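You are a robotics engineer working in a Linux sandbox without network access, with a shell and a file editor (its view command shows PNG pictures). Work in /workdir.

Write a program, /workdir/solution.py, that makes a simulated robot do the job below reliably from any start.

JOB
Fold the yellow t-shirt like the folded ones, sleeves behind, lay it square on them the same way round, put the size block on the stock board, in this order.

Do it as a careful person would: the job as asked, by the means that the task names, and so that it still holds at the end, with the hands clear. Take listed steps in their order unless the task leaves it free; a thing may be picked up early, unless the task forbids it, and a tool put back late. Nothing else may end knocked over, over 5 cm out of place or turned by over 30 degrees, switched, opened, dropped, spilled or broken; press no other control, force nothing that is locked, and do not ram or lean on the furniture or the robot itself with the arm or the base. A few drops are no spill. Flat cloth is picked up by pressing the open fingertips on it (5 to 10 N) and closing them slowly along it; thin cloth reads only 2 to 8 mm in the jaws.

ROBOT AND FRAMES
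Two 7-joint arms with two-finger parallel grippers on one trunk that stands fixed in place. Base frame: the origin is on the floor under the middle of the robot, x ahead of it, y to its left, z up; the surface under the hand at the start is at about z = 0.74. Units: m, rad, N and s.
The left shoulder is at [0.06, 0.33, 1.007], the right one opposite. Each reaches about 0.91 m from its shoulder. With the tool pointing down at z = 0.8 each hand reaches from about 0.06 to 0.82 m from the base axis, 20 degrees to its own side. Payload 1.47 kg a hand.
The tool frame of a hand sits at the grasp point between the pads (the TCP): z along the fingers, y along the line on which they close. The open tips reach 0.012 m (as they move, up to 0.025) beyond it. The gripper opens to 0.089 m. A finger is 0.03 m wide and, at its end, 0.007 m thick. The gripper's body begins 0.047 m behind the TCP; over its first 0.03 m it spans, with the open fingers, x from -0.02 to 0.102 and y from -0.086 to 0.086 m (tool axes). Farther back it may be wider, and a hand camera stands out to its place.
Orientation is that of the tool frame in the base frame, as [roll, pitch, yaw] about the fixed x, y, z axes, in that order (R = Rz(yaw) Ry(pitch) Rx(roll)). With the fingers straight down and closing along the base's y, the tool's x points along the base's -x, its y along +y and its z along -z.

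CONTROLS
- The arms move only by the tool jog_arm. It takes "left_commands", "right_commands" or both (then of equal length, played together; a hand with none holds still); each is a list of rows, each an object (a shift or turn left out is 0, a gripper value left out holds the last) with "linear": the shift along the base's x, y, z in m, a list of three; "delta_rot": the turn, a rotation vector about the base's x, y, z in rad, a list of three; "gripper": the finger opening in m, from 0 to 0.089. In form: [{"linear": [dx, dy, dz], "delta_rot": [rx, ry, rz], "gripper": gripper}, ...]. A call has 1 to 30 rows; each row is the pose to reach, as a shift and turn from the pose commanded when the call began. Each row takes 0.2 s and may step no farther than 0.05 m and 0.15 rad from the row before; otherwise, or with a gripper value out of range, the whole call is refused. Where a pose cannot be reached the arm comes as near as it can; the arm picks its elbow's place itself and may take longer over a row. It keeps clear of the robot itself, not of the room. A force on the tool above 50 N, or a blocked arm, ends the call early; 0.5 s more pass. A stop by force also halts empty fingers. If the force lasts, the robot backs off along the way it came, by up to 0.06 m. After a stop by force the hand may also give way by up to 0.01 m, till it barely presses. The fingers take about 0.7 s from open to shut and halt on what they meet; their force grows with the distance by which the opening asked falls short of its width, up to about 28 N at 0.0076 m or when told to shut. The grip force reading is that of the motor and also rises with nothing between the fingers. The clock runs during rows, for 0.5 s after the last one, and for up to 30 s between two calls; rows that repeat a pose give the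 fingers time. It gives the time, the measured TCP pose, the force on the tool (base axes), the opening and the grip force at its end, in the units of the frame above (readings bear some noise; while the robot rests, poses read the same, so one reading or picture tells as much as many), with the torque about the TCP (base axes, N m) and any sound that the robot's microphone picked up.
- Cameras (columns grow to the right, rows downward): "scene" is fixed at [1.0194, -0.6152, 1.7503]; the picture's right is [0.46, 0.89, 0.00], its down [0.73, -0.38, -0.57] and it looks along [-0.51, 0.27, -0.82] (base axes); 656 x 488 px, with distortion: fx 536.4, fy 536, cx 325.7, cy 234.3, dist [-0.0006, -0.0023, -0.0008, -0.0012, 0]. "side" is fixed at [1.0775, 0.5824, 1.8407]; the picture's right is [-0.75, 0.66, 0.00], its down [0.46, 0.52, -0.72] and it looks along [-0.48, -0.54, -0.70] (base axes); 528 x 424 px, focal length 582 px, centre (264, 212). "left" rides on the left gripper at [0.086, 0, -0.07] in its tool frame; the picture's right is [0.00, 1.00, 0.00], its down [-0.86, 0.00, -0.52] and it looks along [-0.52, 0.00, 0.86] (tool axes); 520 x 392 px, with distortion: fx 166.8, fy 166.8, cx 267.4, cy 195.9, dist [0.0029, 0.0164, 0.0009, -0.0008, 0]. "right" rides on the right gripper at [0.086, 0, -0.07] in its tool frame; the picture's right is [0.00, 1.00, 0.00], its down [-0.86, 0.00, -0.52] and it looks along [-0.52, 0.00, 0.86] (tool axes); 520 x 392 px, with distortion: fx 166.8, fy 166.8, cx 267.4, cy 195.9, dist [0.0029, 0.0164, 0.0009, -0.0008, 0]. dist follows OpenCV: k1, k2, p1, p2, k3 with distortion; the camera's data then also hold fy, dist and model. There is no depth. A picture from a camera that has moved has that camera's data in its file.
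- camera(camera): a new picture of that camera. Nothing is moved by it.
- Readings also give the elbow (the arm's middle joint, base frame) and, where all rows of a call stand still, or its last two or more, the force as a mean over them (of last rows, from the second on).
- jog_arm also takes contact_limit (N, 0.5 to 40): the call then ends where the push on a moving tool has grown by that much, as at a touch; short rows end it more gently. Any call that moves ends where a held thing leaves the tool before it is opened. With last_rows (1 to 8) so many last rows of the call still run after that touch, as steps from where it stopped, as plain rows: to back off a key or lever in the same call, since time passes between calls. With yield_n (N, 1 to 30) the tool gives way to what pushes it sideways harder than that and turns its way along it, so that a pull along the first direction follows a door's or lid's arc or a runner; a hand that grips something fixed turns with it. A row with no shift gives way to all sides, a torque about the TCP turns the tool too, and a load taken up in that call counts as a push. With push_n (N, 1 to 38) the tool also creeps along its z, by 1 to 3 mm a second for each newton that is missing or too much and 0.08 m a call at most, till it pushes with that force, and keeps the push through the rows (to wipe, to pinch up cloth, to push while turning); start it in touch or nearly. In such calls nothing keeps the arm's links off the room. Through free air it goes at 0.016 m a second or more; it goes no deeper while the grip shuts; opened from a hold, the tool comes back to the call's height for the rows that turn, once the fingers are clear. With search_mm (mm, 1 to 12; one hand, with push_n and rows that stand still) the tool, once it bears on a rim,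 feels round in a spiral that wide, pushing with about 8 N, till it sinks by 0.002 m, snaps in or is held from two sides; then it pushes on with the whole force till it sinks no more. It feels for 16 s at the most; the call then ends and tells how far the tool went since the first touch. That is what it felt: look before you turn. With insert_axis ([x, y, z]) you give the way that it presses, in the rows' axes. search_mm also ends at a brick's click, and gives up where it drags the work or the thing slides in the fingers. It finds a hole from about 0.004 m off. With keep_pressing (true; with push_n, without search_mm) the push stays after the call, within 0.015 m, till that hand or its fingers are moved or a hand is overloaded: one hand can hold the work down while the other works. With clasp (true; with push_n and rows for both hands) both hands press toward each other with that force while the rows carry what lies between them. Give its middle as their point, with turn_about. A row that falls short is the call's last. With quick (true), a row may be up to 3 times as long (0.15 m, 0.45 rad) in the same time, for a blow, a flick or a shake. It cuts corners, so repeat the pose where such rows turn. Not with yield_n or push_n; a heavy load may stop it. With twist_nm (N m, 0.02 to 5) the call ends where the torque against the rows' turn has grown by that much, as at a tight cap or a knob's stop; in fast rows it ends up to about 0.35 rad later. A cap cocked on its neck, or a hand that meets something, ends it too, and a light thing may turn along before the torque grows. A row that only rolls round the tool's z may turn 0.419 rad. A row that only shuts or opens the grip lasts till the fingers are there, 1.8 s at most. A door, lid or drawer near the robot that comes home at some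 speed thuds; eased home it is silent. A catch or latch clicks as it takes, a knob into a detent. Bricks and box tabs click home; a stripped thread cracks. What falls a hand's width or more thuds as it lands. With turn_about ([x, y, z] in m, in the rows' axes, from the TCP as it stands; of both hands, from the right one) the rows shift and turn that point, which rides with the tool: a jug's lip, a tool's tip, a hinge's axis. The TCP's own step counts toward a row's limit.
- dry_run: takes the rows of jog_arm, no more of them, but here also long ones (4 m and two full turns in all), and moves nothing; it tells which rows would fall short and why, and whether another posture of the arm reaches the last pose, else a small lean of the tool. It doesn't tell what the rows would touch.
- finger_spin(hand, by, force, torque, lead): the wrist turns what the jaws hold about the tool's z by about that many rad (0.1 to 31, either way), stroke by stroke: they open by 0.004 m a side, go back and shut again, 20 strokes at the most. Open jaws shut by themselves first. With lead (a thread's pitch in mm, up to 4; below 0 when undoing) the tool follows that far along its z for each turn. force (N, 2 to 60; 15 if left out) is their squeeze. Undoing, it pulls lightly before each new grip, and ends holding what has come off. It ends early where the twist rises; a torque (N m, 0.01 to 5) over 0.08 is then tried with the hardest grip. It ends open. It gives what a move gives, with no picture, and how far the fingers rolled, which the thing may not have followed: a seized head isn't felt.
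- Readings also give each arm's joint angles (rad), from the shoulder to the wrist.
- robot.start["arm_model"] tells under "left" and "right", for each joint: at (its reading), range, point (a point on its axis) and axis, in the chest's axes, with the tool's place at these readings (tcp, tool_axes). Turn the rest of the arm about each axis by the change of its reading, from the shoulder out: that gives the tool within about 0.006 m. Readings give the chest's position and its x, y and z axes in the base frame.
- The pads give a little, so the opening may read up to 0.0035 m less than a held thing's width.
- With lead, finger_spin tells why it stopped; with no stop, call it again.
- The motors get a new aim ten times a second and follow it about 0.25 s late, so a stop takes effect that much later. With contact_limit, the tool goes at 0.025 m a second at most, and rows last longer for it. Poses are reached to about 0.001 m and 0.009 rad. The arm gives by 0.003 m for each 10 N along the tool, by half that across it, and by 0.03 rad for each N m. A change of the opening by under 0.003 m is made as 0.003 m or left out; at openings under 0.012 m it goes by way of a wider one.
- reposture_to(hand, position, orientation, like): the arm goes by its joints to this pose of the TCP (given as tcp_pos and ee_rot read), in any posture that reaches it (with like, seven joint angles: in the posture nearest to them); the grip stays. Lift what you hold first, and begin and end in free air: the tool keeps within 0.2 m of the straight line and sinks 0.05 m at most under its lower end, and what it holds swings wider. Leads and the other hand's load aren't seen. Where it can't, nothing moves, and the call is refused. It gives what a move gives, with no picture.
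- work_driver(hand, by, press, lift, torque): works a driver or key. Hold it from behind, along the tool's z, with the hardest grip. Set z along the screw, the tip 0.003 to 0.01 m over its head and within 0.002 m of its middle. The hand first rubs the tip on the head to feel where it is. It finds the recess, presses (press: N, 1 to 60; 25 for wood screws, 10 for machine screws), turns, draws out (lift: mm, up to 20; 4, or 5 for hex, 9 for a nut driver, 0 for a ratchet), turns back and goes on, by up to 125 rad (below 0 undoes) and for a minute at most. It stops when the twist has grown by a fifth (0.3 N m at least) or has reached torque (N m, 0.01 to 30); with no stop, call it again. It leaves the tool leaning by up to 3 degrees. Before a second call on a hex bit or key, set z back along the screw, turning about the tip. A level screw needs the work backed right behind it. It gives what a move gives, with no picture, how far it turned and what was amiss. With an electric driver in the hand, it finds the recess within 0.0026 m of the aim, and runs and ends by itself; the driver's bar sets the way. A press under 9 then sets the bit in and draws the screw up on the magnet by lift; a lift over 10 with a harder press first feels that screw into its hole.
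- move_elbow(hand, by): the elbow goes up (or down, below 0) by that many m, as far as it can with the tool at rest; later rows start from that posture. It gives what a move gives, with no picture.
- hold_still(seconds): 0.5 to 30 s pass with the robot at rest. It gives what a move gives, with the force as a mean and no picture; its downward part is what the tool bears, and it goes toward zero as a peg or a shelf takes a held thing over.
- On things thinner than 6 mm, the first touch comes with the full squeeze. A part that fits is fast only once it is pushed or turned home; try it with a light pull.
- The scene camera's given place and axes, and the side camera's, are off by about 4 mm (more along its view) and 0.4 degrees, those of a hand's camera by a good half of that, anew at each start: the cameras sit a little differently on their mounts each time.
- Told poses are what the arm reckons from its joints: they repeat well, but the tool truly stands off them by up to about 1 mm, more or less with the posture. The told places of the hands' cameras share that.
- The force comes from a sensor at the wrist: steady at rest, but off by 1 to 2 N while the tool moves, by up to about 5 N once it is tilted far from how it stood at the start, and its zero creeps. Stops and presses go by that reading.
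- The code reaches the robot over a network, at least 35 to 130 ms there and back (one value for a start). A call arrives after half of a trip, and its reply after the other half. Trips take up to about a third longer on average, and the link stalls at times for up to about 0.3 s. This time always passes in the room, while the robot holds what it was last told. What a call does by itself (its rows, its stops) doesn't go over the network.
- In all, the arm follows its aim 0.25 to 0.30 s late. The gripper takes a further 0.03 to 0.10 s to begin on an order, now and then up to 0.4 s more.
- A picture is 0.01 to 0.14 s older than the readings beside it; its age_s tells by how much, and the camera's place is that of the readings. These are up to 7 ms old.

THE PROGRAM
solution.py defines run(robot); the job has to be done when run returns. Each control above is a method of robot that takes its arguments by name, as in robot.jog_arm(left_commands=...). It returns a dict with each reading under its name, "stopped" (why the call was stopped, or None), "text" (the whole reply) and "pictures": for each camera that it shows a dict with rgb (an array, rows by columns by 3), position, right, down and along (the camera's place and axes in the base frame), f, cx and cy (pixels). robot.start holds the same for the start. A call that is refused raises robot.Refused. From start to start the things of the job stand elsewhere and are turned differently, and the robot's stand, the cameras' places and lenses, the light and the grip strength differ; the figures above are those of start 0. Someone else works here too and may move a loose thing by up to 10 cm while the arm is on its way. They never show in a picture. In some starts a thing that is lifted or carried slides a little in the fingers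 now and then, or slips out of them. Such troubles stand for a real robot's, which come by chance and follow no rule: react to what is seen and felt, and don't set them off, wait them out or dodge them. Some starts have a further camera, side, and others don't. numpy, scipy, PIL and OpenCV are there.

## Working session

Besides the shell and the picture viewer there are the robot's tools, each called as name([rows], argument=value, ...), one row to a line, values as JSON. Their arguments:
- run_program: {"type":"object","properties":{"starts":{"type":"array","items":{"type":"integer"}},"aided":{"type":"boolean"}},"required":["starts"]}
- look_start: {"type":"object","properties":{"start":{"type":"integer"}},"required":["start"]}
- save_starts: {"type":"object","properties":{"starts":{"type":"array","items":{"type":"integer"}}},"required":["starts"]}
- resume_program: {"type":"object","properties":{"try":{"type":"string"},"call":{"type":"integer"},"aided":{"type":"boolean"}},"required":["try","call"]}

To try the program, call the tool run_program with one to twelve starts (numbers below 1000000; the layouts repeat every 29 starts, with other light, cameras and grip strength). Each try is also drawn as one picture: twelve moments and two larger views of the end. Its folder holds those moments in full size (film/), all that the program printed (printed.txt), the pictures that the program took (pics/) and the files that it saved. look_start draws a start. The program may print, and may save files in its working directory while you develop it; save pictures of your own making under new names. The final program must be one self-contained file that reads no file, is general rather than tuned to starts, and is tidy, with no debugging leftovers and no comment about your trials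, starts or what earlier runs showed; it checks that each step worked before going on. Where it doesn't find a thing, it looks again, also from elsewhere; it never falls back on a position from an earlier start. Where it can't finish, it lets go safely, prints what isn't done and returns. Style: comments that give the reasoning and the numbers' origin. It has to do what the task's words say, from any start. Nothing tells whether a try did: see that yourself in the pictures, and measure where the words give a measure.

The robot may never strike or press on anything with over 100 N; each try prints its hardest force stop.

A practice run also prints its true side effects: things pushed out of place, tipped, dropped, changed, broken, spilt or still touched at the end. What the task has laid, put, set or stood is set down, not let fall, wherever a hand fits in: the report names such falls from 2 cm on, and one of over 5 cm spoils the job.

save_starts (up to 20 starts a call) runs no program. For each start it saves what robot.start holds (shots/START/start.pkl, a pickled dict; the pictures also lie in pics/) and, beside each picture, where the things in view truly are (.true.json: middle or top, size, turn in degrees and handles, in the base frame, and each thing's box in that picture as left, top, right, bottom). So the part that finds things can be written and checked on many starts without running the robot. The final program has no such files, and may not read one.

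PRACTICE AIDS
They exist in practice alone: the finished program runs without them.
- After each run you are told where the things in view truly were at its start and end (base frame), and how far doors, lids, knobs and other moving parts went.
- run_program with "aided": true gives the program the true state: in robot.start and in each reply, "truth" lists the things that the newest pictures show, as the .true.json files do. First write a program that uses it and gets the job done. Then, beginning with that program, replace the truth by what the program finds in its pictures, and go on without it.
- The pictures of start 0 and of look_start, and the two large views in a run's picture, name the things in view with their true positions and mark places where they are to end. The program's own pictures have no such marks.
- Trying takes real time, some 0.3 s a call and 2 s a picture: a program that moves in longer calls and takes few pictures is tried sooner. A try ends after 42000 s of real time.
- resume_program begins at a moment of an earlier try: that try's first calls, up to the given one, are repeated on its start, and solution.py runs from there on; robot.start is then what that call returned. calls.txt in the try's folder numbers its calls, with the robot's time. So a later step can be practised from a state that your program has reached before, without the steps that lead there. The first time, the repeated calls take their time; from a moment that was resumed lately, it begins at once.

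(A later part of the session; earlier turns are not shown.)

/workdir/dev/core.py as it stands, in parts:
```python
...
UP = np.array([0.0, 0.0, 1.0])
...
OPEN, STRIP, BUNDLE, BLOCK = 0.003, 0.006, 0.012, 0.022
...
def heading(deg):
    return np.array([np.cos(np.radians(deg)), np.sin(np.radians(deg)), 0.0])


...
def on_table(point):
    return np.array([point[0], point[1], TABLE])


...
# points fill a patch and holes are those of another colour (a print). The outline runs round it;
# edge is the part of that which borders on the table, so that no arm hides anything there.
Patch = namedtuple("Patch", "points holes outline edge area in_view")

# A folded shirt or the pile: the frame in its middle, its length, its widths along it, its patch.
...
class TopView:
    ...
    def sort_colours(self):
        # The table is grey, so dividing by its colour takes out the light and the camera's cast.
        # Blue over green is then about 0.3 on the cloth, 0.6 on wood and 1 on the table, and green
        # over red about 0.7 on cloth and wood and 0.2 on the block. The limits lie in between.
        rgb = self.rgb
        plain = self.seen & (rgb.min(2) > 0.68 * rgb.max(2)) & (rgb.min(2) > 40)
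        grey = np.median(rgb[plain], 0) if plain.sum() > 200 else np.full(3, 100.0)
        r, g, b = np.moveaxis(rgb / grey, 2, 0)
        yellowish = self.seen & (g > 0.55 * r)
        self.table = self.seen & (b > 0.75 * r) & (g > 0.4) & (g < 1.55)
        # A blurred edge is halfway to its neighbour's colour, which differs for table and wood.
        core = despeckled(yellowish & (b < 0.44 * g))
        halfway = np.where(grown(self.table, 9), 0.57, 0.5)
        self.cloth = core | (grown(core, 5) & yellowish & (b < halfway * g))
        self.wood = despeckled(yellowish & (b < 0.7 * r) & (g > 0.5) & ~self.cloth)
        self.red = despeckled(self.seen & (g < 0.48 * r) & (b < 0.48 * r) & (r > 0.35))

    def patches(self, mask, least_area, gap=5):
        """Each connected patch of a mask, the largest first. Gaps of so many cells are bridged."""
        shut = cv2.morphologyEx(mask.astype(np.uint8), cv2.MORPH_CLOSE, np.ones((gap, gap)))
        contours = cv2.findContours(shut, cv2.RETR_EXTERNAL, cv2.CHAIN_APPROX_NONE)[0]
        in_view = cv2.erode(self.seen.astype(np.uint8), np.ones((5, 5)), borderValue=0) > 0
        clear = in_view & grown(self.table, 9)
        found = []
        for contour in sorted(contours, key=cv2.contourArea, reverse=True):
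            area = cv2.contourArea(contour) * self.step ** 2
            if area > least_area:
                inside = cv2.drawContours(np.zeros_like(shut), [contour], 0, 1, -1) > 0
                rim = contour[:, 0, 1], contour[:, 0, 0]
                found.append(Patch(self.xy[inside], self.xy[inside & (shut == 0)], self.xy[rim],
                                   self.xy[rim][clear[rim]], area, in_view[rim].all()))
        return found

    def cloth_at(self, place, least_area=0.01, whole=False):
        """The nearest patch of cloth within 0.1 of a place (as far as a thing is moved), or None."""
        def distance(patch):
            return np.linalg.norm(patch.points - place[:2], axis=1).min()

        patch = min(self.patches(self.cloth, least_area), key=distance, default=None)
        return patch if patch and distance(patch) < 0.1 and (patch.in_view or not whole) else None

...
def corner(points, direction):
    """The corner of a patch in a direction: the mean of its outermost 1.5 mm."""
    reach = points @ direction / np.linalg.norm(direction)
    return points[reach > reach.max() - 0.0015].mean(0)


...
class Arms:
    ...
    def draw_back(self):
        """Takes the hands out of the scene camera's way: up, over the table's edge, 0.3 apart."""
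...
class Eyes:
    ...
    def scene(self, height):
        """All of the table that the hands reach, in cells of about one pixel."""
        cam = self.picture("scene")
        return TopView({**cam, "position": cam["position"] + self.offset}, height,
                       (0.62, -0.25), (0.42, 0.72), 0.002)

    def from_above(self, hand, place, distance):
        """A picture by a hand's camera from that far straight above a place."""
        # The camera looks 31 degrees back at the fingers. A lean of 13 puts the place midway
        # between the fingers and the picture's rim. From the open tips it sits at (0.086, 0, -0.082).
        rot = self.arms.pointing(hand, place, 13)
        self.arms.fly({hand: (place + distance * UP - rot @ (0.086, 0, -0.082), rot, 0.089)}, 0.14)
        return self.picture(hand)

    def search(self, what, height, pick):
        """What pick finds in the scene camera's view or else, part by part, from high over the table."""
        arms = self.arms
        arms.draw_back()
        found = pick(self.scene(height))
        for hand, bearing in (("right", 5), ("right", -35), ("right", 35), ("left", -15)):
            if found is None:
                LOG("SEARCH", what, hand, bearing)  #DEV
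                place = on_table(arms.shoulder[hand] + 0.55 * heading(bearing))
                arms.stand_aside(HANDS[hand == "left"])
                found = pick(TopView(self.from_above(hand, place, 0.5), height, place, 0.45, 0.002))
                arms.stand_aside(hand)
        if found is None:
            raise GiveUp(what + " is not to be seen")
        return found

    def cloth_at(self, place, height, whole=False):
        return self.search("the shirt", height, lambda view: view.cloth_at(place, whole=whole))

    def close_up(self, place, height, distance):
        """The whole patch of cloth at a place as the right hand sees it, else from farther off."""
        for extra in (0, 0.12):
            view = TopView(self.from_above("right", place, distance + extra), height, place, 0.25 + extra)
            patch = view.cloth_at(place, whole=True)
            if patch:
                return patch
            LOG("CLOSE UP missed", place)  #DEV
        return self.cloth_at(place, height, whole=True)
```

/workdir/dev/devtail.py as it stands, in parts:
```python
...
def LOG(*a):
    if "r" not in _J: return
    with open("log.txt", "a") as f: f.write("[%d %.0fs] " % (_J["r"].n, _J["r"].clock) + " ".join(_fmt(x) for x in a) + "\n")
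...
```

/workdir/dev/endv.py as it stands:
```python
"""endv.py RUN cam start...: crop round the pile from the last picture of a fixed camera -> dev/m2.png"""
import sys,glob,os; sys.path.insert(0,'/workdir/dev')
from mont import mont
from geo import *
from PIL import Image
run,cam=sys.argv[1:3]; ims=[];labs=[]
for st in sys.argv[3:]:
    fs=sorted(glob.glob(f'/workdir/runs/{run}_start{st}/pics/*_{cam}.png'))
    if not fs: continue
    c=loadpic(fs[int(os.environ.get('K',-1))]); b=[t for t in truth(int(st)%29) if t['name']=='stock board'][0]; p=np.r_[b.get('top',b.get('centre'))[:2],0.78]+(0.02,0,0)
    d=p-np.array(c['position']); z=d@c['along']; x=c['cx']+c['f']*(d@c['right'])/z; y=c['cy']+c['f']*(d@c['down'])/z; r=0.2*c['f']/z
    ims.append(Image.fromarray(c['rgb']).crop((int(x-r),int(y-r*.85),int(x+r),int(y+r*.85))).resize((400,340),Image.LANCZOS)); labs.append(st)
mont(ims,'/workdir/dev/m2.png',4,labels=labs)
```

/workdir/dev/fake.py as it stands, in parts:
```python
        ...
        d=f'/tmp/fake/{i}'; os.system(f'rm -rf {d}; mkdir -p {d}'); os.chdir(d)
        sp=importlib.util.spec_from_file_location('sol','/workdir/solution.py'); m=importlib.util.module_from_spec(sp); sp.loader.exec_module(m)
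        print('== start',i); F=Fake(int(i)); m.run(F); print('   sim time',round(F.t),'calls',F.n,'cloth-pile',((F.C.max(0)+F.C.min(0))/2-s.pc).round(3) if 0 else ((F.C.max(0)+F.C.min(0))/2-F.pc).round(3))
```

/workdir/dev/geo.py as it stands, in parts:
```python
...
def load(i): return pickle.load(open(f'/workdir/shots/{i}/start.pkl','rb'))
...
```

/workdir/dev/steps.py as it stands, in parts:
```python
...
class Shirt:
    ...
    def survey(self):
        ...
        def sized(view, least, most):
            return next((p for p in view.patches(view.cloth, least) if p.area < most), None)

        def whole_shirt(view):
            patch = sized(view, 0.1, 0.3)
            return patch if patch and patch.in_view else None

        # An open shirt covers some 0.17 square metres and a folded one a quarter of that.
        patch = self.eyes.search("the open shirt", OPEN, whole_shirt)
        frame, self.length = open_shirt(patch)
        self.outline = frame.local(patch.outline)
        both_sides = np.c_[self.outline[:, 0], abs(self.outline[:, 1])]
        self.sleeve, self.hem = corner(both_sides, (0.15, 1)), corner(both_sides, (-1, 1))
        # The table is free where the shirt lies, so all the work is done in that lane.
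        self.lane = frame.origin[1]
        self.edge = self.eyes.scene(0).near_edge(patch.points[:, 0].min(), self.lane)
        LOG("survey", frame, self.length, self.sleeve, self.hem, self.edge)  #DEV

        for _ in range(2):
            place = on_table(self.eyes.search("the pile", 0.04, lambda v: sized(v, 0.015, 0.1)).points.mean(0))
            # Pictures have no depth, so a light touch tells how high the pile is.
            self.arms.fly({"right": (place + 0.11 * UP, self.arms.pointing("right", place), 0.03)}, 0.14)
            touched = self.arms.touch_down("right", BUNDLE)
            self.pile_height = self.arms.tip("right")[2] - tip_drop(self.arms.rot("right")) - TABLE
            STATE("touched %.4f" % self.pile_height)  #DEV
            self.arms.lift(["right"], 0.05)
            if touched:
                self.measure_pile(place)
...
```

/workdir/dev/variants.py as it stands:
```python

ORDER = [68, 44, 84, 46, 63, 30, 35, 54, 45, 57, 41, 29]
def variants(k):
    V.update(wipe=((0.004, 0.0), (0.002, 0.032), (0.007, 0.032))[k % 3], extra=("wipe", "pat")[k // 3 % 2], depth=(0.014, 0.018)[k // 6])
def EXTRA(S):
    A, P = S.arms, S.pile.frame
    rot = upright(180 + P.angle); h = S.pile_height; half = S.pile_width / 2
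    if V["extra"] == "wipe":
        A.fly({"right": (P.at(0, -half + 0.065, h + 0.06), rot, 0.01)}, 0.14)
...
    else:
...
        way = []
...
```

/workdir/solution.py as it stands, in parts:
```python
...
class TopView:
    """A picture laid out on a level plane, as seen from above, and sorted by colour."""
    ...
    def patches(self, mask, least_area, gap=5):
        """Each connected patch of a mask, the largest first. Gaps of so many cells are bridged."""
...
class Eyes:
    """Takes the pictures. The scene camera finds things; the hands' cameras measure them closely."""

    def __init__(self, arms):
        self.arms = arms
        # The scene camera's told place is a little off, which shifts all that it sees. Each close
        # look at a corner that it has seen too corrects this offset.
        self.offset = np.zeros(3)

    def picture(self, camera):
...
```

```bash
        A.move({"right": [(P.at(0, -half + 0.06, h + V["depth"] + 0.004), rot, None), (P.at(0, -half + 0.005, h + V["depth"] + 0.002), rot, None), (P.at(0, -half - 0.005, h + 0.05), rot, None)]}, step=0.015)
    else:
        A.fly({"right": (P.at(0, -half + 0.03, h + 0.06), rot, 0.02)}, 0.14)
        way = []
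        for u in (0.0, -0.045, 0.045):
            way += [(P.at(u, -half + 0.03, h + z), rot, None) for z in (0.045, V["depth"] - 0.004, V["depth"] - 0.004, 0.045)]
        A.move({"right": way}, step=0.02)
    STATE("extra")
    S.check_stack()
E
cat > dev/build.sh <<'E'
#!/bin/sh
# build.sh [final]
cd /workdir
if [ "$1" = final ]; then cat dev/core.py dev/steps.py | grep -v '#DEV$' > solution.py
else cat dev/core.py dev/steps.py dev/devtail.py dev/variants.py > solution.py; fi
E
python3 - <<'E'
import re
s=open('/workdir/dev/fake.py').read()
s=s.replace("""        if left_commands and right_commands: assert len(left_commands)==len(right_commands)
""","""        if left_commands and right_commands: assert len(left_commands)==len(right_commands)
        hit=False
        if 'contact_limit' in kw and right_commands and np.linalg.norm(s.tip('right')[:2]-s.pc)<0.09:
            keep=[r for r in right_commands if s.tip('right')[2]+r['linear'][2]>0.787]; hit=len(keep)<len(right_commands); right_commands=keep
""").replace("s.t+=0.2*n+0.65; return s.rep()","s.t+=0.2*n+0.65; r=s.rep(); r['stopped']='touch' if hit else None; return r")
s=s.replace("draw(s.bz,(170,35,25),s.block)","draw(0.797 if on else 0.787,(50,45,40),rect(s.pc-(0.04,0),(0.06,0.05),0)); draw(s.bz,(170,35,25),s.block)")
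open('/workdir/dev/fake.py','w').write(s)
E
sh dev/build.sh; time python3 dev/fake.py 10 26 5 25 2>&1 | tail -30; grep -v "   match" /tmp/fake/10/log.txt | cut -c1-200
```

```text
== start 10
   FAKE: block left at [ 0.401 -0.822] 0.76
   sim time 155 calls 100 cloth-pile [-0.    -0.009]
== start 26
   FAKE: block left at [ 0.455 -0.773] 0.76
   sim time 154 calls 100 cloth-pile [ 0.001 -0.009]
== start 5
   FAKE: block left at [ 0.504 -0.702] 0.76
   sim time 155 calls 100 cloth-pile [-0.001 -0.009]
== start 25
Not done: fold the shirt, lay it on the pile, put the size block on the board (the open shirt is not to be seen).
   sim time 32 calls 21 cloth-pile [0.016 0.395]
[0 0s] 10 10 {'wipe': (0.004, 0.0), 'extra': 'wipe', 'depth': 0.014}
[3 2s] survey F(0.574,-0.355,9.9) 0.456 [0.116,0.259] [-0.226,0.167] 0.290
[6 9s] STOP touch
[6 9s] touched 0.0512 l [0.36,-0.061,0.92] F[0, 0, 0] w0.0888 r [0.558,-0.805,0.791] F[0, 0, 0] w0.0300
[9 11s] pile F(0.561,-0.803,6.9) 0.236 0.193
[9 11s] stroke -1 [240.0,50.0] 0.174
[15 22s] stroke -1 [195.0,45.0] 0.444
[23 34s] hover left [1.34,2.094] [1.308,2.163]
[24 34s] hover right [1.529,1.362] [1.374,1.207]
[26 38s] pinched l [0.441,-0.18,0.742] F[0, 0, 0] w0.0030 r [0.35,-0.5,0.742] F[0, 0, 0] w0.0030
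[29 42s] folded over l [0.425,-0.18,0.755] F[0, 0, 0] w0.0030 r [0.496,-0.499,0.755] F[0, 0, 0] w0.0030
[32 46s] near crease [0.096,0.106] [0.096,0.098,0.1,0.1,0.1,0.102,0.104,0.104,0.106,0.106,0.108,0.108]
[34 48s] hover left [0.268,-0.733] [0.227,-0.362]
[35 49s] hover right [-0.199,-0.469] [-0.098,-0.502]
[37 52s] pinched l [0.619,-0.181,0.747] F[0, 0, 0] w0.0030 r [0.709,-0.5,0.742] F[0, 0, 0] w0.0030
[38 55s] folded over l [0.537,-0.18,0.755] F[0, 0, 0] w0.0030 r [0.458,-0.499,0.755] F[0, 0, 0] w0.0030
[41 59s] folded F(0.480,-0.390,-90.0) F(0.481,-0.390,-90.5) 0.453 [0.198,0.198,0.2,0.2,0.202,0.204,0.206,0.206,0.208,0.21,0.212,0.212]
[47 68s] folded F(0.499,-0.385,225.0) F(0.499,-0.384,225.2) 0.454 [0.197,0.199,0.201,0.202,0.204,0.205,0.207,0.208,0.209,0.209,0.211,0.212]
[53 78s] folded F(0.549,-0.255,180.0) F(0.549,-0.253,180.0) 0.454 [0.198,0.2,0.202,0.202,0.204,0.206,0.206,0.208,0.21,0.21,0.212,0.214]
[56 81s] shoulders {'left': '[0.196,-0.108]', 'right': '[0.197,0.105]'} {'left': '[0.2,-0.105]', 'right': '[0.2,0.106]'}
[58 85s] pinched l [0.385,-0.167,0.748] F[0, 0, 0] w0.0030 r [0.385,-0.34,0.748] F[0, 0, 0] w0.0030
[60 87s] hem -0.079 0.002 0.200 0.001 {'left': '[0.164,-0.086]', 'right': '[0.164,0.087]'}
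[61 91s] folded over l [0.592,-0.167,0.764] F[0, 0, 0] w0.0030 r [0.592,-0.344,0.764] F[0, 0, 0] w0.0030
[64 95s] folded F(0.549,-0.253,180.0) F(0.539,-0.256,180.4) 0.239 [0.212,0.21,0.21,0.21,0.21,0.208,0.208,0.208,0.208,0.206,0.204,0.204]
[67 100s] pile F(0.562,-0.803,7.0) 0.236 0.193
[69 103s] BUNDLE F(0.536,-0.253,0.3) 0.237 [0.202,0.202,0.202,0.204,0.206,0.207,0.206,0.206,0.208,0.209,0.207,0.21]
[69 103s] TRUTH bundle {'centre': [0.582, -0.354, 0.742], 'corners': [[0.652, -0.086, 0.743], [0.325, -0.23, 0.742], [0.382, -0.558, 0.742], [0.738, -0.583, 0.742]], 'top_z': 0.748, 'own_corners': [[0
[69 103s] truth bundle [0.561,-0.801,0.776] -83.000
[69 103s] truth bundle [0.571,-0.8,0.755] -84.000
[72 109s] pinched l [0.33,0.363,0.96] F[0, 0, 0] w0.0200 r [0.536,-0.324,0.749] F[0, 0, 0] w0.0030
[74 116s] laid l [0.33,0.363,0.96] F[0, 0, 0] w0.0200 r [0.571,-0.884,0.807] F[0, 0, 0] w0.0030
[77 120s] ON PILE [0.0,-0.01] -0.347 0.238 [0.203,0.203,0.203,0.205,0.206,0.206,0.207,0.207,0.208,0.209,0.209,0.209]
[77 120s] TRUTH on pile {'centre': [0.582, -0.354, 0.742], 'corners': [[0.652, -0.086, 0.743], [0.325, -0.23, 0.742], [0.382, -0.558, 0.742], [0.738, -0.583, 0.742]], 'top_z': 0.748, 'own_corners': [[
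[77 120s] truth on pile [0.561,-0.801,0.776] -83.000
[77 120s] truth on pile [0.571,-0.8,0.755] -84.000
[77 120s] off 0.018 2929 3202 0.002
[79 124s] extra l [0.33,0.363,0.96] F[0, 0, 0] w0.0200 r [0.574,-0.904,0.841] F[0, 0, 0] w0.0100
[81 126s] ON PILE [0.0,-0.01] -0.347 0.238 [0.203,0.203,0.203,0.205,0.206,0.206,0.207,0.207,0.208,0.209,0.209,0.209]
[81 126s] TRUTH on pile {'centre': [0.582, -0.354, 0.742], 'corners': [[0.652, -0.086, 0.743], [0.325, -0.23, 0.742], [0.382, -0.558, 0.742], [0.738, -0.583, 0.742]], 'top_z': 0.748, 'own_corners': [[
[81 126s] truth on pile [0.561,-0.801,0.776] -83.000
[81 126s] truth on pile [0.571,-0.8,0.755] -84.000
[81 126s] off 0.018 2929 3202 0.002
[83 128s] spot [0.4,-0.822] 0.042
[87 133s] block [0.441,0.012,0.74] [32.001,52.095] 7.125 [0.007,0.005]
[92 140s] block gripped l [0.33,0.363,0.96] F[0, 0, 0] w0.0200 r [0.441,0.012,0.749] F[0, 0, 0] w0.0290
[94 146s] block set l [0.33,0.363,0.96] F[0, 0, 0] w0.0200 r [0.4,-0.822,0.747] F[0, 0, 0] w0.0290
[97 150s] block now [0.401,-0.822,0.74]
[100 155s] TRUTH end {'centre': [0.582, -0.354, 0.742], 'corners': [[0.652, -0.086, 0.743], [0.325, -0.23, 0.742], [0.382, -0.558, 0.742], [0.738, -0.583, 0.742]], 'top_z': 0.748, 'own_corners': [[0.3
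[100 155s] truth end [0.561,-0.801,0.776] -83.000
[100 155s] truth end [0.571,-0.8,0.755] -84.000
[100 155s] end real 4.951
real	0m17.158s
user	0m14.655s
sys	0m1.379s
```

```bash
cd /workdir; cat > dev/t3.py <<'E'
import sys,importlib.util,numpy as np,time
sys.path.insert(0,'/workdir/dev')
from geo import load,truth
sp=importlib.util.spec_from_file_location('sol','/workdir/solution.py'); m=importlib.util.module_from_spec(sp); sp.loader.exec_module(m)
R={'cloth':[],'wood':[],'red':[]}
for i in list(range(29))+list(range(100,120)):
    S=load(i); cam=S['pictures']['scene']; v=m.TopView(cam,0.003,(0.62,-0.25),(0.42,0.72),0.002)
    P=v.patches(v.cloth,0.01)
    rgb=v.rgb; plain=v.seen&(rgb.min(2)>0.68*rgb.max(2))&(rgb.min(2)>40); n=rgb/np.median(rgb[plain],0)
    for k in R:
        x=n[getattr(v,k)]
        if len(x): R[k].append((np.median(x[:,2]/x[:,1]),np.median(x[:,1]/x[:,0])))
    if not P[0].in_view or len(P)!=2 or not .15<P[0].area<.19 or not 0.03<P[1].area<.08: print(i,[(round(p.area,3),p.in_view) for p in P], len(P[0].edge),len(P[0].outline))
for k in R: print(k,np.round(np.percentile(R[k],[0,50,100],axis=0),2).T.tolist())
E
python3 dev/t3.py; cat /tmp/fake/25/log.txt | cut -c1-200
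```

```text
25 [(0.158, np.False_), (0.044, np.True_)] 789 798
cloth [[0.3, 0.32, 0.36], [0.7, 0.74, 0.77]]
wood [[0.56, 0.57, 0.61], [0.68, 0.7, 0.76]]
red [[0.79, 0.85, 0.91], [0.23, 0.27, 0.31]]
[0 0s] 25 25 {'wipe': (0.004, 0.0), 'extra': 'wipe', 'depth': 0.014}
[2 2s] SEARCH the open shirt right 5
[6 10s] SEARCH the open shirt right -35
[10 16s] SEARCH the open shirt right 35
[14 23s] SEARCH the open shirt left -15
[18 29s] Traceback (most recent call last):
  File "/workdir/solution.py", line 1132, in run
    step()
    ~~~~^^
  File "/workdir/solution.py", line 925, in fold
    frame = self.fold_sides(self.survey())
                            ~~~~~~~~~~~^^
  File "/workdir/solution.py", line 695, in survey
    patch = self.eyes.search("the open shirt", OPEN, whole_shirt)
  File "/workdir/solution.py", line 536, in search
    raise GiveUp(what + " is not to be seen")
sol.GiveUp: the open shirt is not to be seen

[21 32s] TRUTH end {'centre': [0.669, -0.156, 0.742], 'corners': [[0.877, 0.039, 0.742], [0.523, 0.08, 0.742], [0.588, -0.421, 0.743], [0.921, -0.291, 0.742]], 'top_z': 0.748, 'own_corners': [[0.877, 
[21 32s] end real 0.918
```

```bash
cd /workdir; python3 - <<'E'
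def rep(f,a,b):
    s=open(f).read(); assert s.count(a)==1,(a,s.count(a)); open(f,'w').write(s.replace(a,b))
c='dev/core.py'; t='dev/steps.py'
rep(c,"over red about 0.7 on cloth and wood and 0.2 on the block","over red about 0.7 on cloth and wood and 0.3 on the block")
rep(c,"""# edge is the part of that which borders on the table, so that no arm hides anything there.
Patch = namedtuple("Patch", "points holes outline edge area in_view")""","""# edge is the part of that which borders on the table, so that no arm hides anything there.
# It counts as whole if the picture's rim cuts off no more than the tip of a corner.
Patch = namedtuple("Patch", "points holes outline edge area whole")""")
rep(c,"area, in_view[rim].all()))","area, in_view[rim].mean() > 0.96))")
rep(c,"(patch.in_view or not whole)","(patch.whole or not whole)")
rep(c,'''    def search(self, what, height, pick):
        """What pick finds in the scene camera's view or else, part by part, from high over the table."""
        arms = self.arms
        arms.draw_back()
        found = pick(self.scene(height))
        for hand, bearing in (("right", 5), ("right", -35), ("right", 35), ("left", -15)):
            if found is None:
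                LOG("SEARCH", what, hand, bearing)  #DEV
                place = on_table(arms.shoulder[hand] + 0.55 * heading(bearing))
''','''    def search(self, what, height, pick, likely=None):
        """What pick finds in the scene camera's view. If nothing, a hand looks from high above:
        first at the likely place, then at one part of the table after the other."""
        arms = self.arms
        arms.draw_back()
        found = pick(self.scene(height))
        looks = [(hand, on_table(arms.shoulder[hand] + 0.55 * heading(bearing)))
                 for hand, bearing in (("right", 5), ("right", -35), ("right", 35), ("left", -15))]
        for hand, place in looks if likely is None else [("right", likely), *looks]:
            if found is None:
                LOG("SEARCH", what, hand, place)  #DEV
''')
rep(c,"found = pick(TopView(self.from_above(hand, place, 0.5), height, place, 0.45, 0.002))","found = pick(TopView(self.from_above(hand, place, 0.55), height, place, 0.45, 0.002))")
rep(c,"lambda view: view.cloth_at(place, whole=whole))","lambda view: view.cloth_at(place, whole=whole), place)")
rep(c,'''        """The whole patch of cloth at a place as the right hand sees it, else from farther off."""
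        for extra in (0, 0.12):
            view = TopView(self.from_above("right", place, distance + extra), height, place, 0.25 + extra)
            patch = view.cloth_at(place, whole=True)
            if patch:
                return patch
            LOG("CLOSE UP missed", place)  #DEV
        return self.cloth_at(place, height, whole=True)
''','''        """The whole patch of cloth at a place as the right hand sees it, else from farther off."""
        view = TopView(self.from_above("right", place, distance), height, place, 0.25)
        return view.cloth_at(place, whole=True) or self.cloth_at(place, height, whole=True)
''')
rep(t,'''        def whole_shirt(view):
            patch = sized(view, 0.1, 0.3)
            return patch if patch and patch.in_view else None

        # An open shirt covers some 0.17 square metres and a folded one a quarter of that.
        patch = self.eyes.search("the open shirt", OPEN, whole_shirt)
''','''        # An open shirt covers some 0.16 square metres and a folded one a quarter of that.
        patch = self.eyes.search("the open shirt", OPEN, lambda view: sized(view, 0.09, 0.3))
        if not patch.whole:
            patch = self.eyes.cloth_at(on_table(patch.points.mean(0)), OPEN, whole=True)
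''')
rep(t,"lambda v: sized(v, 0.015, 0.1)","lambda v: sized(v, 0.015, 0.09)")
E
sh dev/build.sh; python3 dev/fake.py 25 15 17 20 1 6 16 28 12 0 2 21 2>&1 | tail -40; grep -h "stroke\|SEARCH" /tmp/fake/{25,15,17,20,1,6,16,28,12,0,26,5}/log.txt | cut -c1-100 | paste - - 
```

```text
   sim time 154 calls 100 cloth-pile [-0.001 -0.009]
== start 15
   FAKE: block left at [ 0.401 -0.794] 0.76
   sim time 154 calls 100 cloth-pile [-0.001 -0.008]
== start 17
   FAKE: block left at [ 0.455 -0.717] 0.76
   sim time 153 calls 100 cloth-pile [-0.    -0.009]
== start 20
   FAKE: block left at [ 0.458 -0.709] 0.76
   sim time 153 calls 100 cloth-pile [-0.004 -0.011]
== start 1
   FAKE: block left at [ 0.504 -0.682] 0.76
   sim time 155 calls 100 cloth-pile [-0.002 -0.011]
== start 6
   FAKE: block left at [ 0.509 -0.677] 0.76
   sim time 155 calls 100 cloth-pile [-0.002 -0.01 ]
== start 16
   FAKE: block left at [ 0.458 -0.746] 0.76
   sim time 155 calls 100 cloth-pile [-0.004 -0.01 ]
== start 28
   FAKE: block left at [ 0.455 -0.734] 0.76
   sim time 153 calls 100 cloth-pile [-0.004 -0.011]
== start 12
   FAKE: block left at [ 0.504 -0.669] 0.76
   sim time 154 calls 100 cloth-pile [-0.001 -0.01 ]
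== start 0
   FAKE: block left at [ 0.45  -0.673] 0.76
   sim time 151 calls 99 cloth-pile [-0.005 -0.011]
== start 2
   FAKE: block left at [ 0.505 -0.559] 0.76
   sim time 154 calls 100 cloth-pile [-0.001 -0.009]
== start 21
   FAKE: block left at [0.565 0.21 ] 0.762
   FAKE: block left at [0.565 0.21 ] 0.762
   FAKE: block left at [0.565 0.21 ] 0.762
   FAKE: block left at [0.565 0.21 ] 0.762
   FAKE: block left at [0.565 0.21 ] 0.762
   FAKE: block left at [0.565 0.21 ] 0.762
Not done: put the size block on the board (the size block does not get to the board).
   sim time 201 calls 146 cloth-pile [-0.001 -0.009]
[9 11s] stroke 1 [225.0,45.0] 0.000	[15 22s] stroke 1 [225.0,45.0] 0.000
[9 11s] stroke -1 [245.0,50.0] 0.293	[15 22s] stroke -1 [195.0,45.0] 0.444
[9 11s] stroke 1 [240.0,45.0] 0.111	[15 21s] stroke 1 [225.0,45.0] 0.000
[9 11s] stroke 1 [245.0,45.0] 0.198	[15 21s] stroke 1 [225.0,45.0] 0.000
[9 11s] stroke 1 [230.0,45.0] 0.012	[15 22s] stroke 1 [225.0,45.0] 0.000
[9 11s] stroke -1 [225.0,45.0] 0.000	[15 22s] stroke -1 [200.0,45.0] 0.309
[9 11s] stroke 1 [235.0,45.0] 0.049	[15 21s] stroke 1 [225.0,45.0] 0.000
[9 11s] stroke 1 [230.0,45.0] 0.012	[15 21s] stroke 1 [225.0,45.0] 0.000
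[9 11s] stroke 1 [245.0,45.0] 0.198	[15 21s] stroke 1 [225.0,45.0] 0.000
[8 10s] stroke -1 [225.0,45.0] 0.000	[14 20s] stroke -1 [205.0,45.0] 0.198
[9 11s] stroke 1 [260.0,45.0] 0.605	[15 21s] stroke 1 [225.0,35.0] 0.250
[9 11s] stroke -1 [225.0,45.0] 0.000	[15 22s] stroke -1 [190.0,45.0] 0.605
```

```bash
cd /workdir; cp dev/core.py dev/core_011.py; cp dev/steps.py dev/steps_011.py
```

```text
(no output)
```

run_program(starts=[68,44,84,46,63,30,35,54,45,57,41,29], aided=true)

```text
start 68: the program ran to its end; ended at 182 s after 103 calls; force stops 0; side effects: none; picture: runs/011_start68/film.png
truly, at the start (base frame, m): yellow t-shirt middle [0.582, -0.354, 0.742], its own corners (two of the hem, then the upper outer ends) [[0.382, -0.558, 0.742], [0.325, -0.23, 0.742], [0.652, -0.086, 0.743], [0.738, -0.583, 0.742]], the middle of its top edge [0.781, -0.319, 0.742], 100% lying open; size block middle [0.441, 0.012, 0.751], turned -83.0 degrees; stock board top [0.526, -0.807, 0.745], turned -84.0 degrees; plywood shirt bin middle [0.708, 0.049, 0.765], turned -88.0 degrees
truly, at the end (base frame, m): yellow t-shirt middle [0.554, -0.815, 0.799], its own corners (two of the hem, then the upper outer ends) [[0.638, -0.763, 0.795], [0.651, -0.842, 0.797], [0.585, -0.824, 0.791], [0.582, -0.865, 0.8]], the middle of its top edge [0.663, -0.809, 0.789], 27% lying open; size block middle [0.406, -0.826, 0.756], turned -172.0 degrees; stock board top [0.526, -0.807, 0.745], turned -84.0 degrees

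start 44: the program ran to its end; ended at 172 s after 100 calls; force stops 0; side effects: none; picture: runs/011_start44/film.png
truly, at the start (base frame, m): yellow t-shirt middle [0.582, -0.354, 0.742], its own corners (two of the hem, then the upper outer ends) [[0.389, -0.564, 0.742], [0.321, -0.238, 0.742], [0.643, -0.083, 0.743], [0.746, -0.578, 0.742]], the middle of its top edge [0.78, -0.313, 0.742], 100% lying open; size block middle [0.433, 0.05, 0.751], turned -86.0 degrees; stock board top [0.526, -0.784, 0.745], turned -85.0 degrees; plywood shirt bin middle [0.68, 0.055, 0.765], turned -90.0 degrees; folded yellow t-shirt middle [0.562, -0.779, 0.776], turned -85.0 degrees; stock board middle [0.526, -0.784, 0.742], turned -85.0 degrees; folded yellow t-shirt middle [0.572, -0.779, 0.755], turned -86.0 degrees
truly, at the end (base frame, m): yellow t-shirt middle [0.553, -0.797, 0.801], its own corners (two of the hem, then the upper outer ends) [[0.641, -0.758, 0.798], [0.64, -0.807, 0.798], [0.557, -0.77, 0.791], [0.587, -0.849, 0.803]], the middle of its top edge [0.659, -0.812, 0.788], 26% lying open; size block middle [0.404, -0.796, 0.756], turned -174.0 degrees
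Not done well: an edge of the shirt is 0.028 m off the pile's.
Not done well: the shirt does not lie the same way round as the pile.

start 84: the program ran to its end; ended at 181 s after 102 calls; force stops 0; side effects: none; picture: runs/011_start84/film.png
truly, at the start (base frame, m): yellow t-shirt middle [0.619, -0.355, 0.742], its own corners (two of the hem, then the upper outer ends) [[0.838, -0.172, 0.742], [0.863, -0.504, 0.742], [0.524, -0.616, 0.743], [0.485, -0.112, 0.742]], the middle of its top edge [0.417, -0.371, 0.742], 100% lying open; size block middle [0.509, 0.042, 0.751], turned -86.0 degrees; stock board top [0.58, -0.765, 0.745], turned -90.0 degrees; stock board middle [0.58, -0.765, 0.742], turned -90.0 degrees; folded yellow t-shirt middle [0.616, -0.763, 0.776], turned -89.0 degrees; folded yellow t-shirt middle [0.623, -0.768, 0.755], turned -91.0 degrees; plywood shirt bin middle [0.73, 0.015, 0.765], turned -100.0 degrees
truly, at the end (base frame, m): yellow t-shirt middle [0.609, -0.784, 0.801], its own corners (two of the hem, then the upper outer ends) [[0.699, -0.738, 0.796], [0.7, -0.811, 0.795], [0.644, -0.726, 0.799], [0.63, -0.831, 0.8]], the middle of its top edge [0.717, -0.786, 0.788], 26% lying open; size block middle [0.457, -0.766, 0.756], turned -179.0 degrees; stock board top [0.58, -0.765, 0.745], turned -90.0 degrees
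Not done well: an edge of the shirt is 0.030 m off the pile's.
Not done well: the shirt does not lie the same way round as the pile.

start 46: the program ran to its end; ended at 199 s after 117 calls; force stops 0; side effects: none; picture: runs/011_start46/film.png
truly, at the start (base frame, m): yellow t-shirt middle [0.619, -0.306, 0.742], its own corners (two of the hem, then the upper outer ends) [[0.823, -0.106, 0.742], [0.874, -0.435, 0.742], [0.545, -0.573, 0.743], [0.467, -0.074, 0.742]], the middle of its top edge [0.419, -0.337, 0.742], 100% lying open; size block middle [0.503, 0.111, 0.751], turned -61.0 degrees; stock board top [0.58, -0.715, 0.745], turned -90.0 degrees; plywood shirt bin middle [0.708, 0.08, 0.765], turned -85.0 degrees; folded yellow t-shirt middle [0.616, -0.713, 0.776], turned -89.0 degrees; stock board middle [0.58, -0.715, 0.742], turned -90.0 degrees; folded yellow t-shirt middle [0.623, -0.718, 0.755], turned -91.0 degrees
truly, at the end (base frame, m): yellow t-shirt middle [0.605, -0.721, 0.798], its own corners (two of the hem, then the upper outer ends) [[0.7, -0.666, 0.797], [0.7, -0.743, 0.805], [0.635, -0.729, 0.792], [0.631, -0.762, 0.799]], the middle of its top edge [0.711, -0.724, 0.794], 27% lying open; size block middle [0.46, -0.716, 0.756], turned 1.0 degrees

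start 63: the program ran to its end; ended at 198 s after 114 calls; force stops 0; side effects: none; picture: runs/011_start63/film.png
truly, at the start (base frame, m): yellow t-shirt middle [0.682, -0.255, 0.742], its own corners (two of the hem, then the upper outer ends) [[0.444, -0.414, 0.742], [0.456, -0.081, 0.742], [0.805, -0.007, 0.743], [0.788, -0.512, 0.742]], the middle of its top edge [0.884, -0.262, 0.742], 100% lying open; size block middle [0.545, 0.134, 0.751], turned -92.0 degrees; stock board top [0.629, -0.693, 0.745], turned -84.0 degrees; folded yellow t-shirt middle [0.664, -0.687, 0.776], turned -83.0 degrees; stock board middle [0.629, -0.693, 0.742], turned -84.0 degrees; folded yellow t-shirt middle [0.674, -0.686, 0.755], turned -84.0 degrees
truly, at the end (base frame, m): yellow t-shirt middle [0.663, -0.705, 0.798], its own corners (two of the hem, then the upper outer ends) [[0.75, -0.662, 0.796], [0.762, -0.736, 0.795], [0.692, -0.656, 0.796], [0.689, -0.749, 0.802]], the middle of its top edge [0.77, -0.697, 0.79], 28% lying open; size block middle [0.509, -0.707, 0.756], turned -173.0 degrees; stock board top [0.629, -0.693, 0.745], turned -84.0 degrees
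Not done well: an edge of the shirt is 0.029 m off the pile's.
Not done well: an edge of the shirt is 0.028 m off the pile's.

start 30: the program ran to its end; ended at 183 s after 104 calls; force stops 0; side effects: none; picture: runs/011_start30/film.png
truly, at the start (base frame, m): yellow t-shirt middle [0.669, -0.206, 0.742], its own corners (two of the hem, then the upper outer ends) [[0.866, 0.001, 0.742], [0.928, -0.326, 0.742], [0.604, -0.476, 0.743], [0.509, 0.02, 0.742]], the middle of its top edge [0.47, -0.244, 0.742], 100% lying open; size block middle [0.554, 0.147, 0.751], turned -57.0 degrees; stock board top [0.626, -0.653, 0.745], turned -78.0 degrees
truly, at the end (base frame, m): yellow t-shirt middle [0.651, -0.655, 0.798], its own corners (two of the hem, then the upper outer ends) [[0.73, -0.613, 0.8], [0.739, -0.663, 0.796], [0.669, -0.604, 0.798], [0.685, -0.699, 0.8]], the middle of its top edge [0.755, -0.628, 0.788], 27% lying open; size block middle [0.506, -0.681, 0.756], turned -167.0 degrees

start 35: the program ran to its end; ended at 188 s after 110 calls; force stops 0; side effects: none; picture: runs/011_start35/film.png
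truly, at the start (base frame, m): yellow t-shirt middle [0.682, -0.204, 0.742], its own corners (two of the hem, then the upper outer ends) [[0.465, -0.39, 0.742], [0.437, -0.058, 0.742], [0.775, 0.057, 0.743], [0.818, -0.446, 0.742]], the middle of its top edge [0.884, -0.187, 0.742], 100% lying open; size block middle [0.561, 0.154, 0.751], turned -84.0 degrees; stock board top [0.63, -0.645, 0.745], turned -77.0 degrees; plywood shirt bin middle [0.796, 0.195, 0.765], turned -86.0 degrees; folded yellow t-shirt middle [0.664, -0.635, 0.776], turned -76.0 degrees; stock board middle [0.63, -0.645, 0.742], turned -77.0 degrees
truly, at the end (base frame, m): yellow t-shirt middle [0.659, -0.661, 0.799], its own corners (two of the hem, then the upper outer ends) [[0.734, -0.571, 0.797], [0.757, -0.664, 0.798], [0.665, -0.605, 0.797], [0.695, -0.698, 0.8]], the middle of its top edge [0.77, -0.664, 0.797], 28% lying open; size block middle [0.512, -0.675, 0.756], turned -75.0 degrees; stock board top [0.63, -0.645, 0.745], turned -77.0 degrees
Not done well: an edge of the shirt is 0.027 m off the pile's.
Not done well: the shirt does not lie the same way round as the pile.

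start 54: the program ran to its end; ended at 178 s after 103 calls; force stops 0; side effects: none; picture: runs/011_start54/film.png
truly, at the start (base frame, m): yellow t-shirt middle [0.669, -0.156, 0.742], its own corners (two of the hem, then the upper outer ends) [[0.877, 0.039, 0.742], [0.921, -0.291, 0.742], [0.588, -0.421, 0.743], [0.523, 0.08, 0.742]], the middle of its top edge [0.468, -0.182, 0.742], 100% lying open; size block middle [0.528, 0.252, 0.751], turned -64.0 degrees; stock board top [0.63, -0.565, 0.745], turned -90.0 degrees; folded yellow t-shirt middle [0.666, -0.563, 0.776], turned -89.0 degrees; stock board middle [0.63, -0.565, 0.742], turned -90.0 degrees; folded yellow t-shirt middle [0.673, -0.568, 0.755], turned -91.0 degrees
truly, at the end (base frame, m): yellow t-shirt middle [0.658, -0.578, 0.799], its own corners (two of the hem, then the upper outer ends) [[0.748, -0.538, 0.797], [0.748, -0.607, 0.796], [0.693, -0.524, 0.796], [0.689, -0.625, 0.8]], the middle of its top edge [0.769, -0.573, 0.788], 28% lying open; size block middle [0.507, -0.566, 0.756], turned -178.0 degrees; stock board top [0.63, -0.565, 0.745], turned -90.0 degrees; stock board middle [0.63, -0.565, 0.742], turned -90.0 degrees; folded yellow t-shirt middle [0.666, -0.563, 0.776], turned -89.0 degrees

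start 45: the program ran to its end; ended at 176 s after 103 calls; force stops 0; side effects: none; picture: runs/011_start45/film.png
truly, at the start (base frame, m): yellow t-shirt middle [0.619, -0.255, 0.742], its own corners (two of the hem, then the upper outer ends) [[0.85, -0.087, 0.742], [0.852, -0.42, 0.742], [0.507, -0.508, 0.743], [0.502, -0.004, 0.742]], the middle of its top edge [0.417, -0.257, 0.742], 100% lying open; size block middle [0.522, 0.151, 0.751], turned -89.0 degrees; stock board top [0.578, -0.71, 0.745], turned -75.0 degrees; folded yellow t-shirt middle [0.612, -0.699, 0.776], turned -74.0 degrees; plywood shirt bin middle [0.786, 0.137, 0.765], turned -98.0 degrees; stock board middle [0.578, -0.71, 0.742], turned -75.0 degrees; folded yellow t-shirt middle [0.621, -0.697, 0.755], turned -76.0 degrees
truly, at the end (base frame, m): yellow t-shirt middle [0.618, -0.724, 0.799], its own corners (two of the hem, then the upper outer ends) [[0.69, -0.656, 0.795], [0.714, -0.722, 0.795], [0.637, -0.667, 0.796], [0.652, -0.755, 0.8]], the middle of its top edge [0.725, -0.693, 0.79], 28% lying open; size block middle [0.46, -0.741, 0.756], turned -164.0 degrees; stock board top [0.578, -0.71, 0.745], turned -75.0 degrees
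Not done well: an edge of the shirt is 0.025 m off the pile's.
Not done well: an edge of the shirt is 0.032 m off the pile's.
Not done well: the shirt does not lie the same way round as the pile.

start 57: the program ran to its end; ended at 177 s after 103 calls; force stops 0; side effects: none; picture: runs/011_start57/film.png
truly, at the start (base frame, m): yellow t-shirt middle [0.619, -0.256, 0.742], its own corners (two of the hem, then the upper outer ends) [[0.827, -0.06, 0.742], [0.871, -0.39, 0.742], [0.539, -0.521, 0.743], [0.472, -0.021, 0.742]], the middle of its top edge [0.418, -0.283, 0.742], 100% lying open; size block middle [0.479, 0.158, 0.751], turned -99.0 degrees; stock board top [0.578, -0.704, 0.745], turned -79.0 degrees; folded yellow t-shirt middle [0.612, -0.696, 0.776], turned -79.0 degrees; stock board middle [0.578, -0.704, 0.742], turned -79.0 degrees; folded yellow t-shirt middle [0.622, -0.693, 0.755], turned -80.0 degrees
truly, at the end (base frame, m): yellow t-shirt middle [0.604, -0.706, 0.798], its own corners (two of the hem, then the upper outer ends) [[0.69, -0.655, 0.797], [0.709, -0.72, 0.796], [0.639, -0.672, 0.795], [0.644, -0.739, 0.803]], the middle of its top edge [0.705, -0.679, 0.794], 27% lying open; size block middle [0.46, -0.737, 0.756], turned -168.0 degrees; stock board top [0.578, -0.704, 0.745], turned -79.0 degrees

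start 41: the program ran to its end; ended at 185 s after 103 calls; force stops 0; side effects: none; picture: runs/011_start41/film.png
truly, at the start (base frame, m): yellow t-shirt middle [0.669, -0.256, 0.742], its own corners (two of the hem, then the upper outer ends) [[0.877, -0.061, 0.742], [0.921, -0.391, 0.742], [0.588, -0.521, 0.743], [0.523, -0.02, 0.742]], the middle of its top edge [0.468, -0.282, 0.742], 100% lying open; size block middle [0.526, 0.132, 0.751], turned -96.0 degrees; stock board top [0.63, -0.665, 0.745], turned -90.0 degrees; folded yellow t-shirt middle [0.666, -0.663, 0.776], turned -89.0 degrees; stock board middle [0.63, -0.665, 0.742], turned -90.0 degrees; folded yellow t-shirt middle [0.673, -0.668, 0.755], turned -91.0 degrees
truly, at the end (base frame, m): yellow t-shirt middle [0.657, -0.678, 0.797], its own corners (two of the hem, then the upper outer ends) [[0.746, -0.635, 0.796], [0.747, -0.712, 0.796], [0.691, -0.632, 0.796], [0.685, -0.722, 0.8]], the middle of its top edge [0.768, -0.677, 0.788], 28% lying open; size block middle [0.512, -0.667, 0.756], turned -89.0 degrees; stock board top [0.63, -0.665, 0.745], turned -90.0 degrees

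start 29: the program ran to its end; ended at 191 s after 108 calls; force stops 0; side effects: none; picture: runs/011_start29/film.png
truly, at the start (base frame, m): yellow t-shirt middle [0.632, -0.255, 0.742], its own corners (two of the hem, then the upper outer ends) [[0.401, -0.423, 0.742], [0.399, -0.09, 0.742], [0.745, -0.002, 0.743], [0.748, -0.507, 0.742]], the middle of its top edge [0.834, -0.254, 0.742], 100% lying open; size block middle [0.497, 0.145, 0.751], turned -95.0 degrees; stock board top [0.577, -0.686, 0.745], turned -97.0 degrees; plywood shirt bin middle [0.704, 0.132, 0.765], turned -89.0 degrees
truly, at the end (base frame, m): yellow t-shirt middle [0.599, -0.696, 0.799], its own corners (two of the hem, then the upper outer ends) [[0.699, -0.673, 0.797], [0.696, -0.742, 0.796], [0.625, -0.694, 0.791], [0.614, -0.745, 0.803]], the middle of its top edge [0.703, -0.705, 0.794], 26% lying open; size block middle [0.456, -0.674, 0.756], turned -95.0 degrees; stock board top [0.577, -0.686, 0.745], turned -97.0 degrees
```

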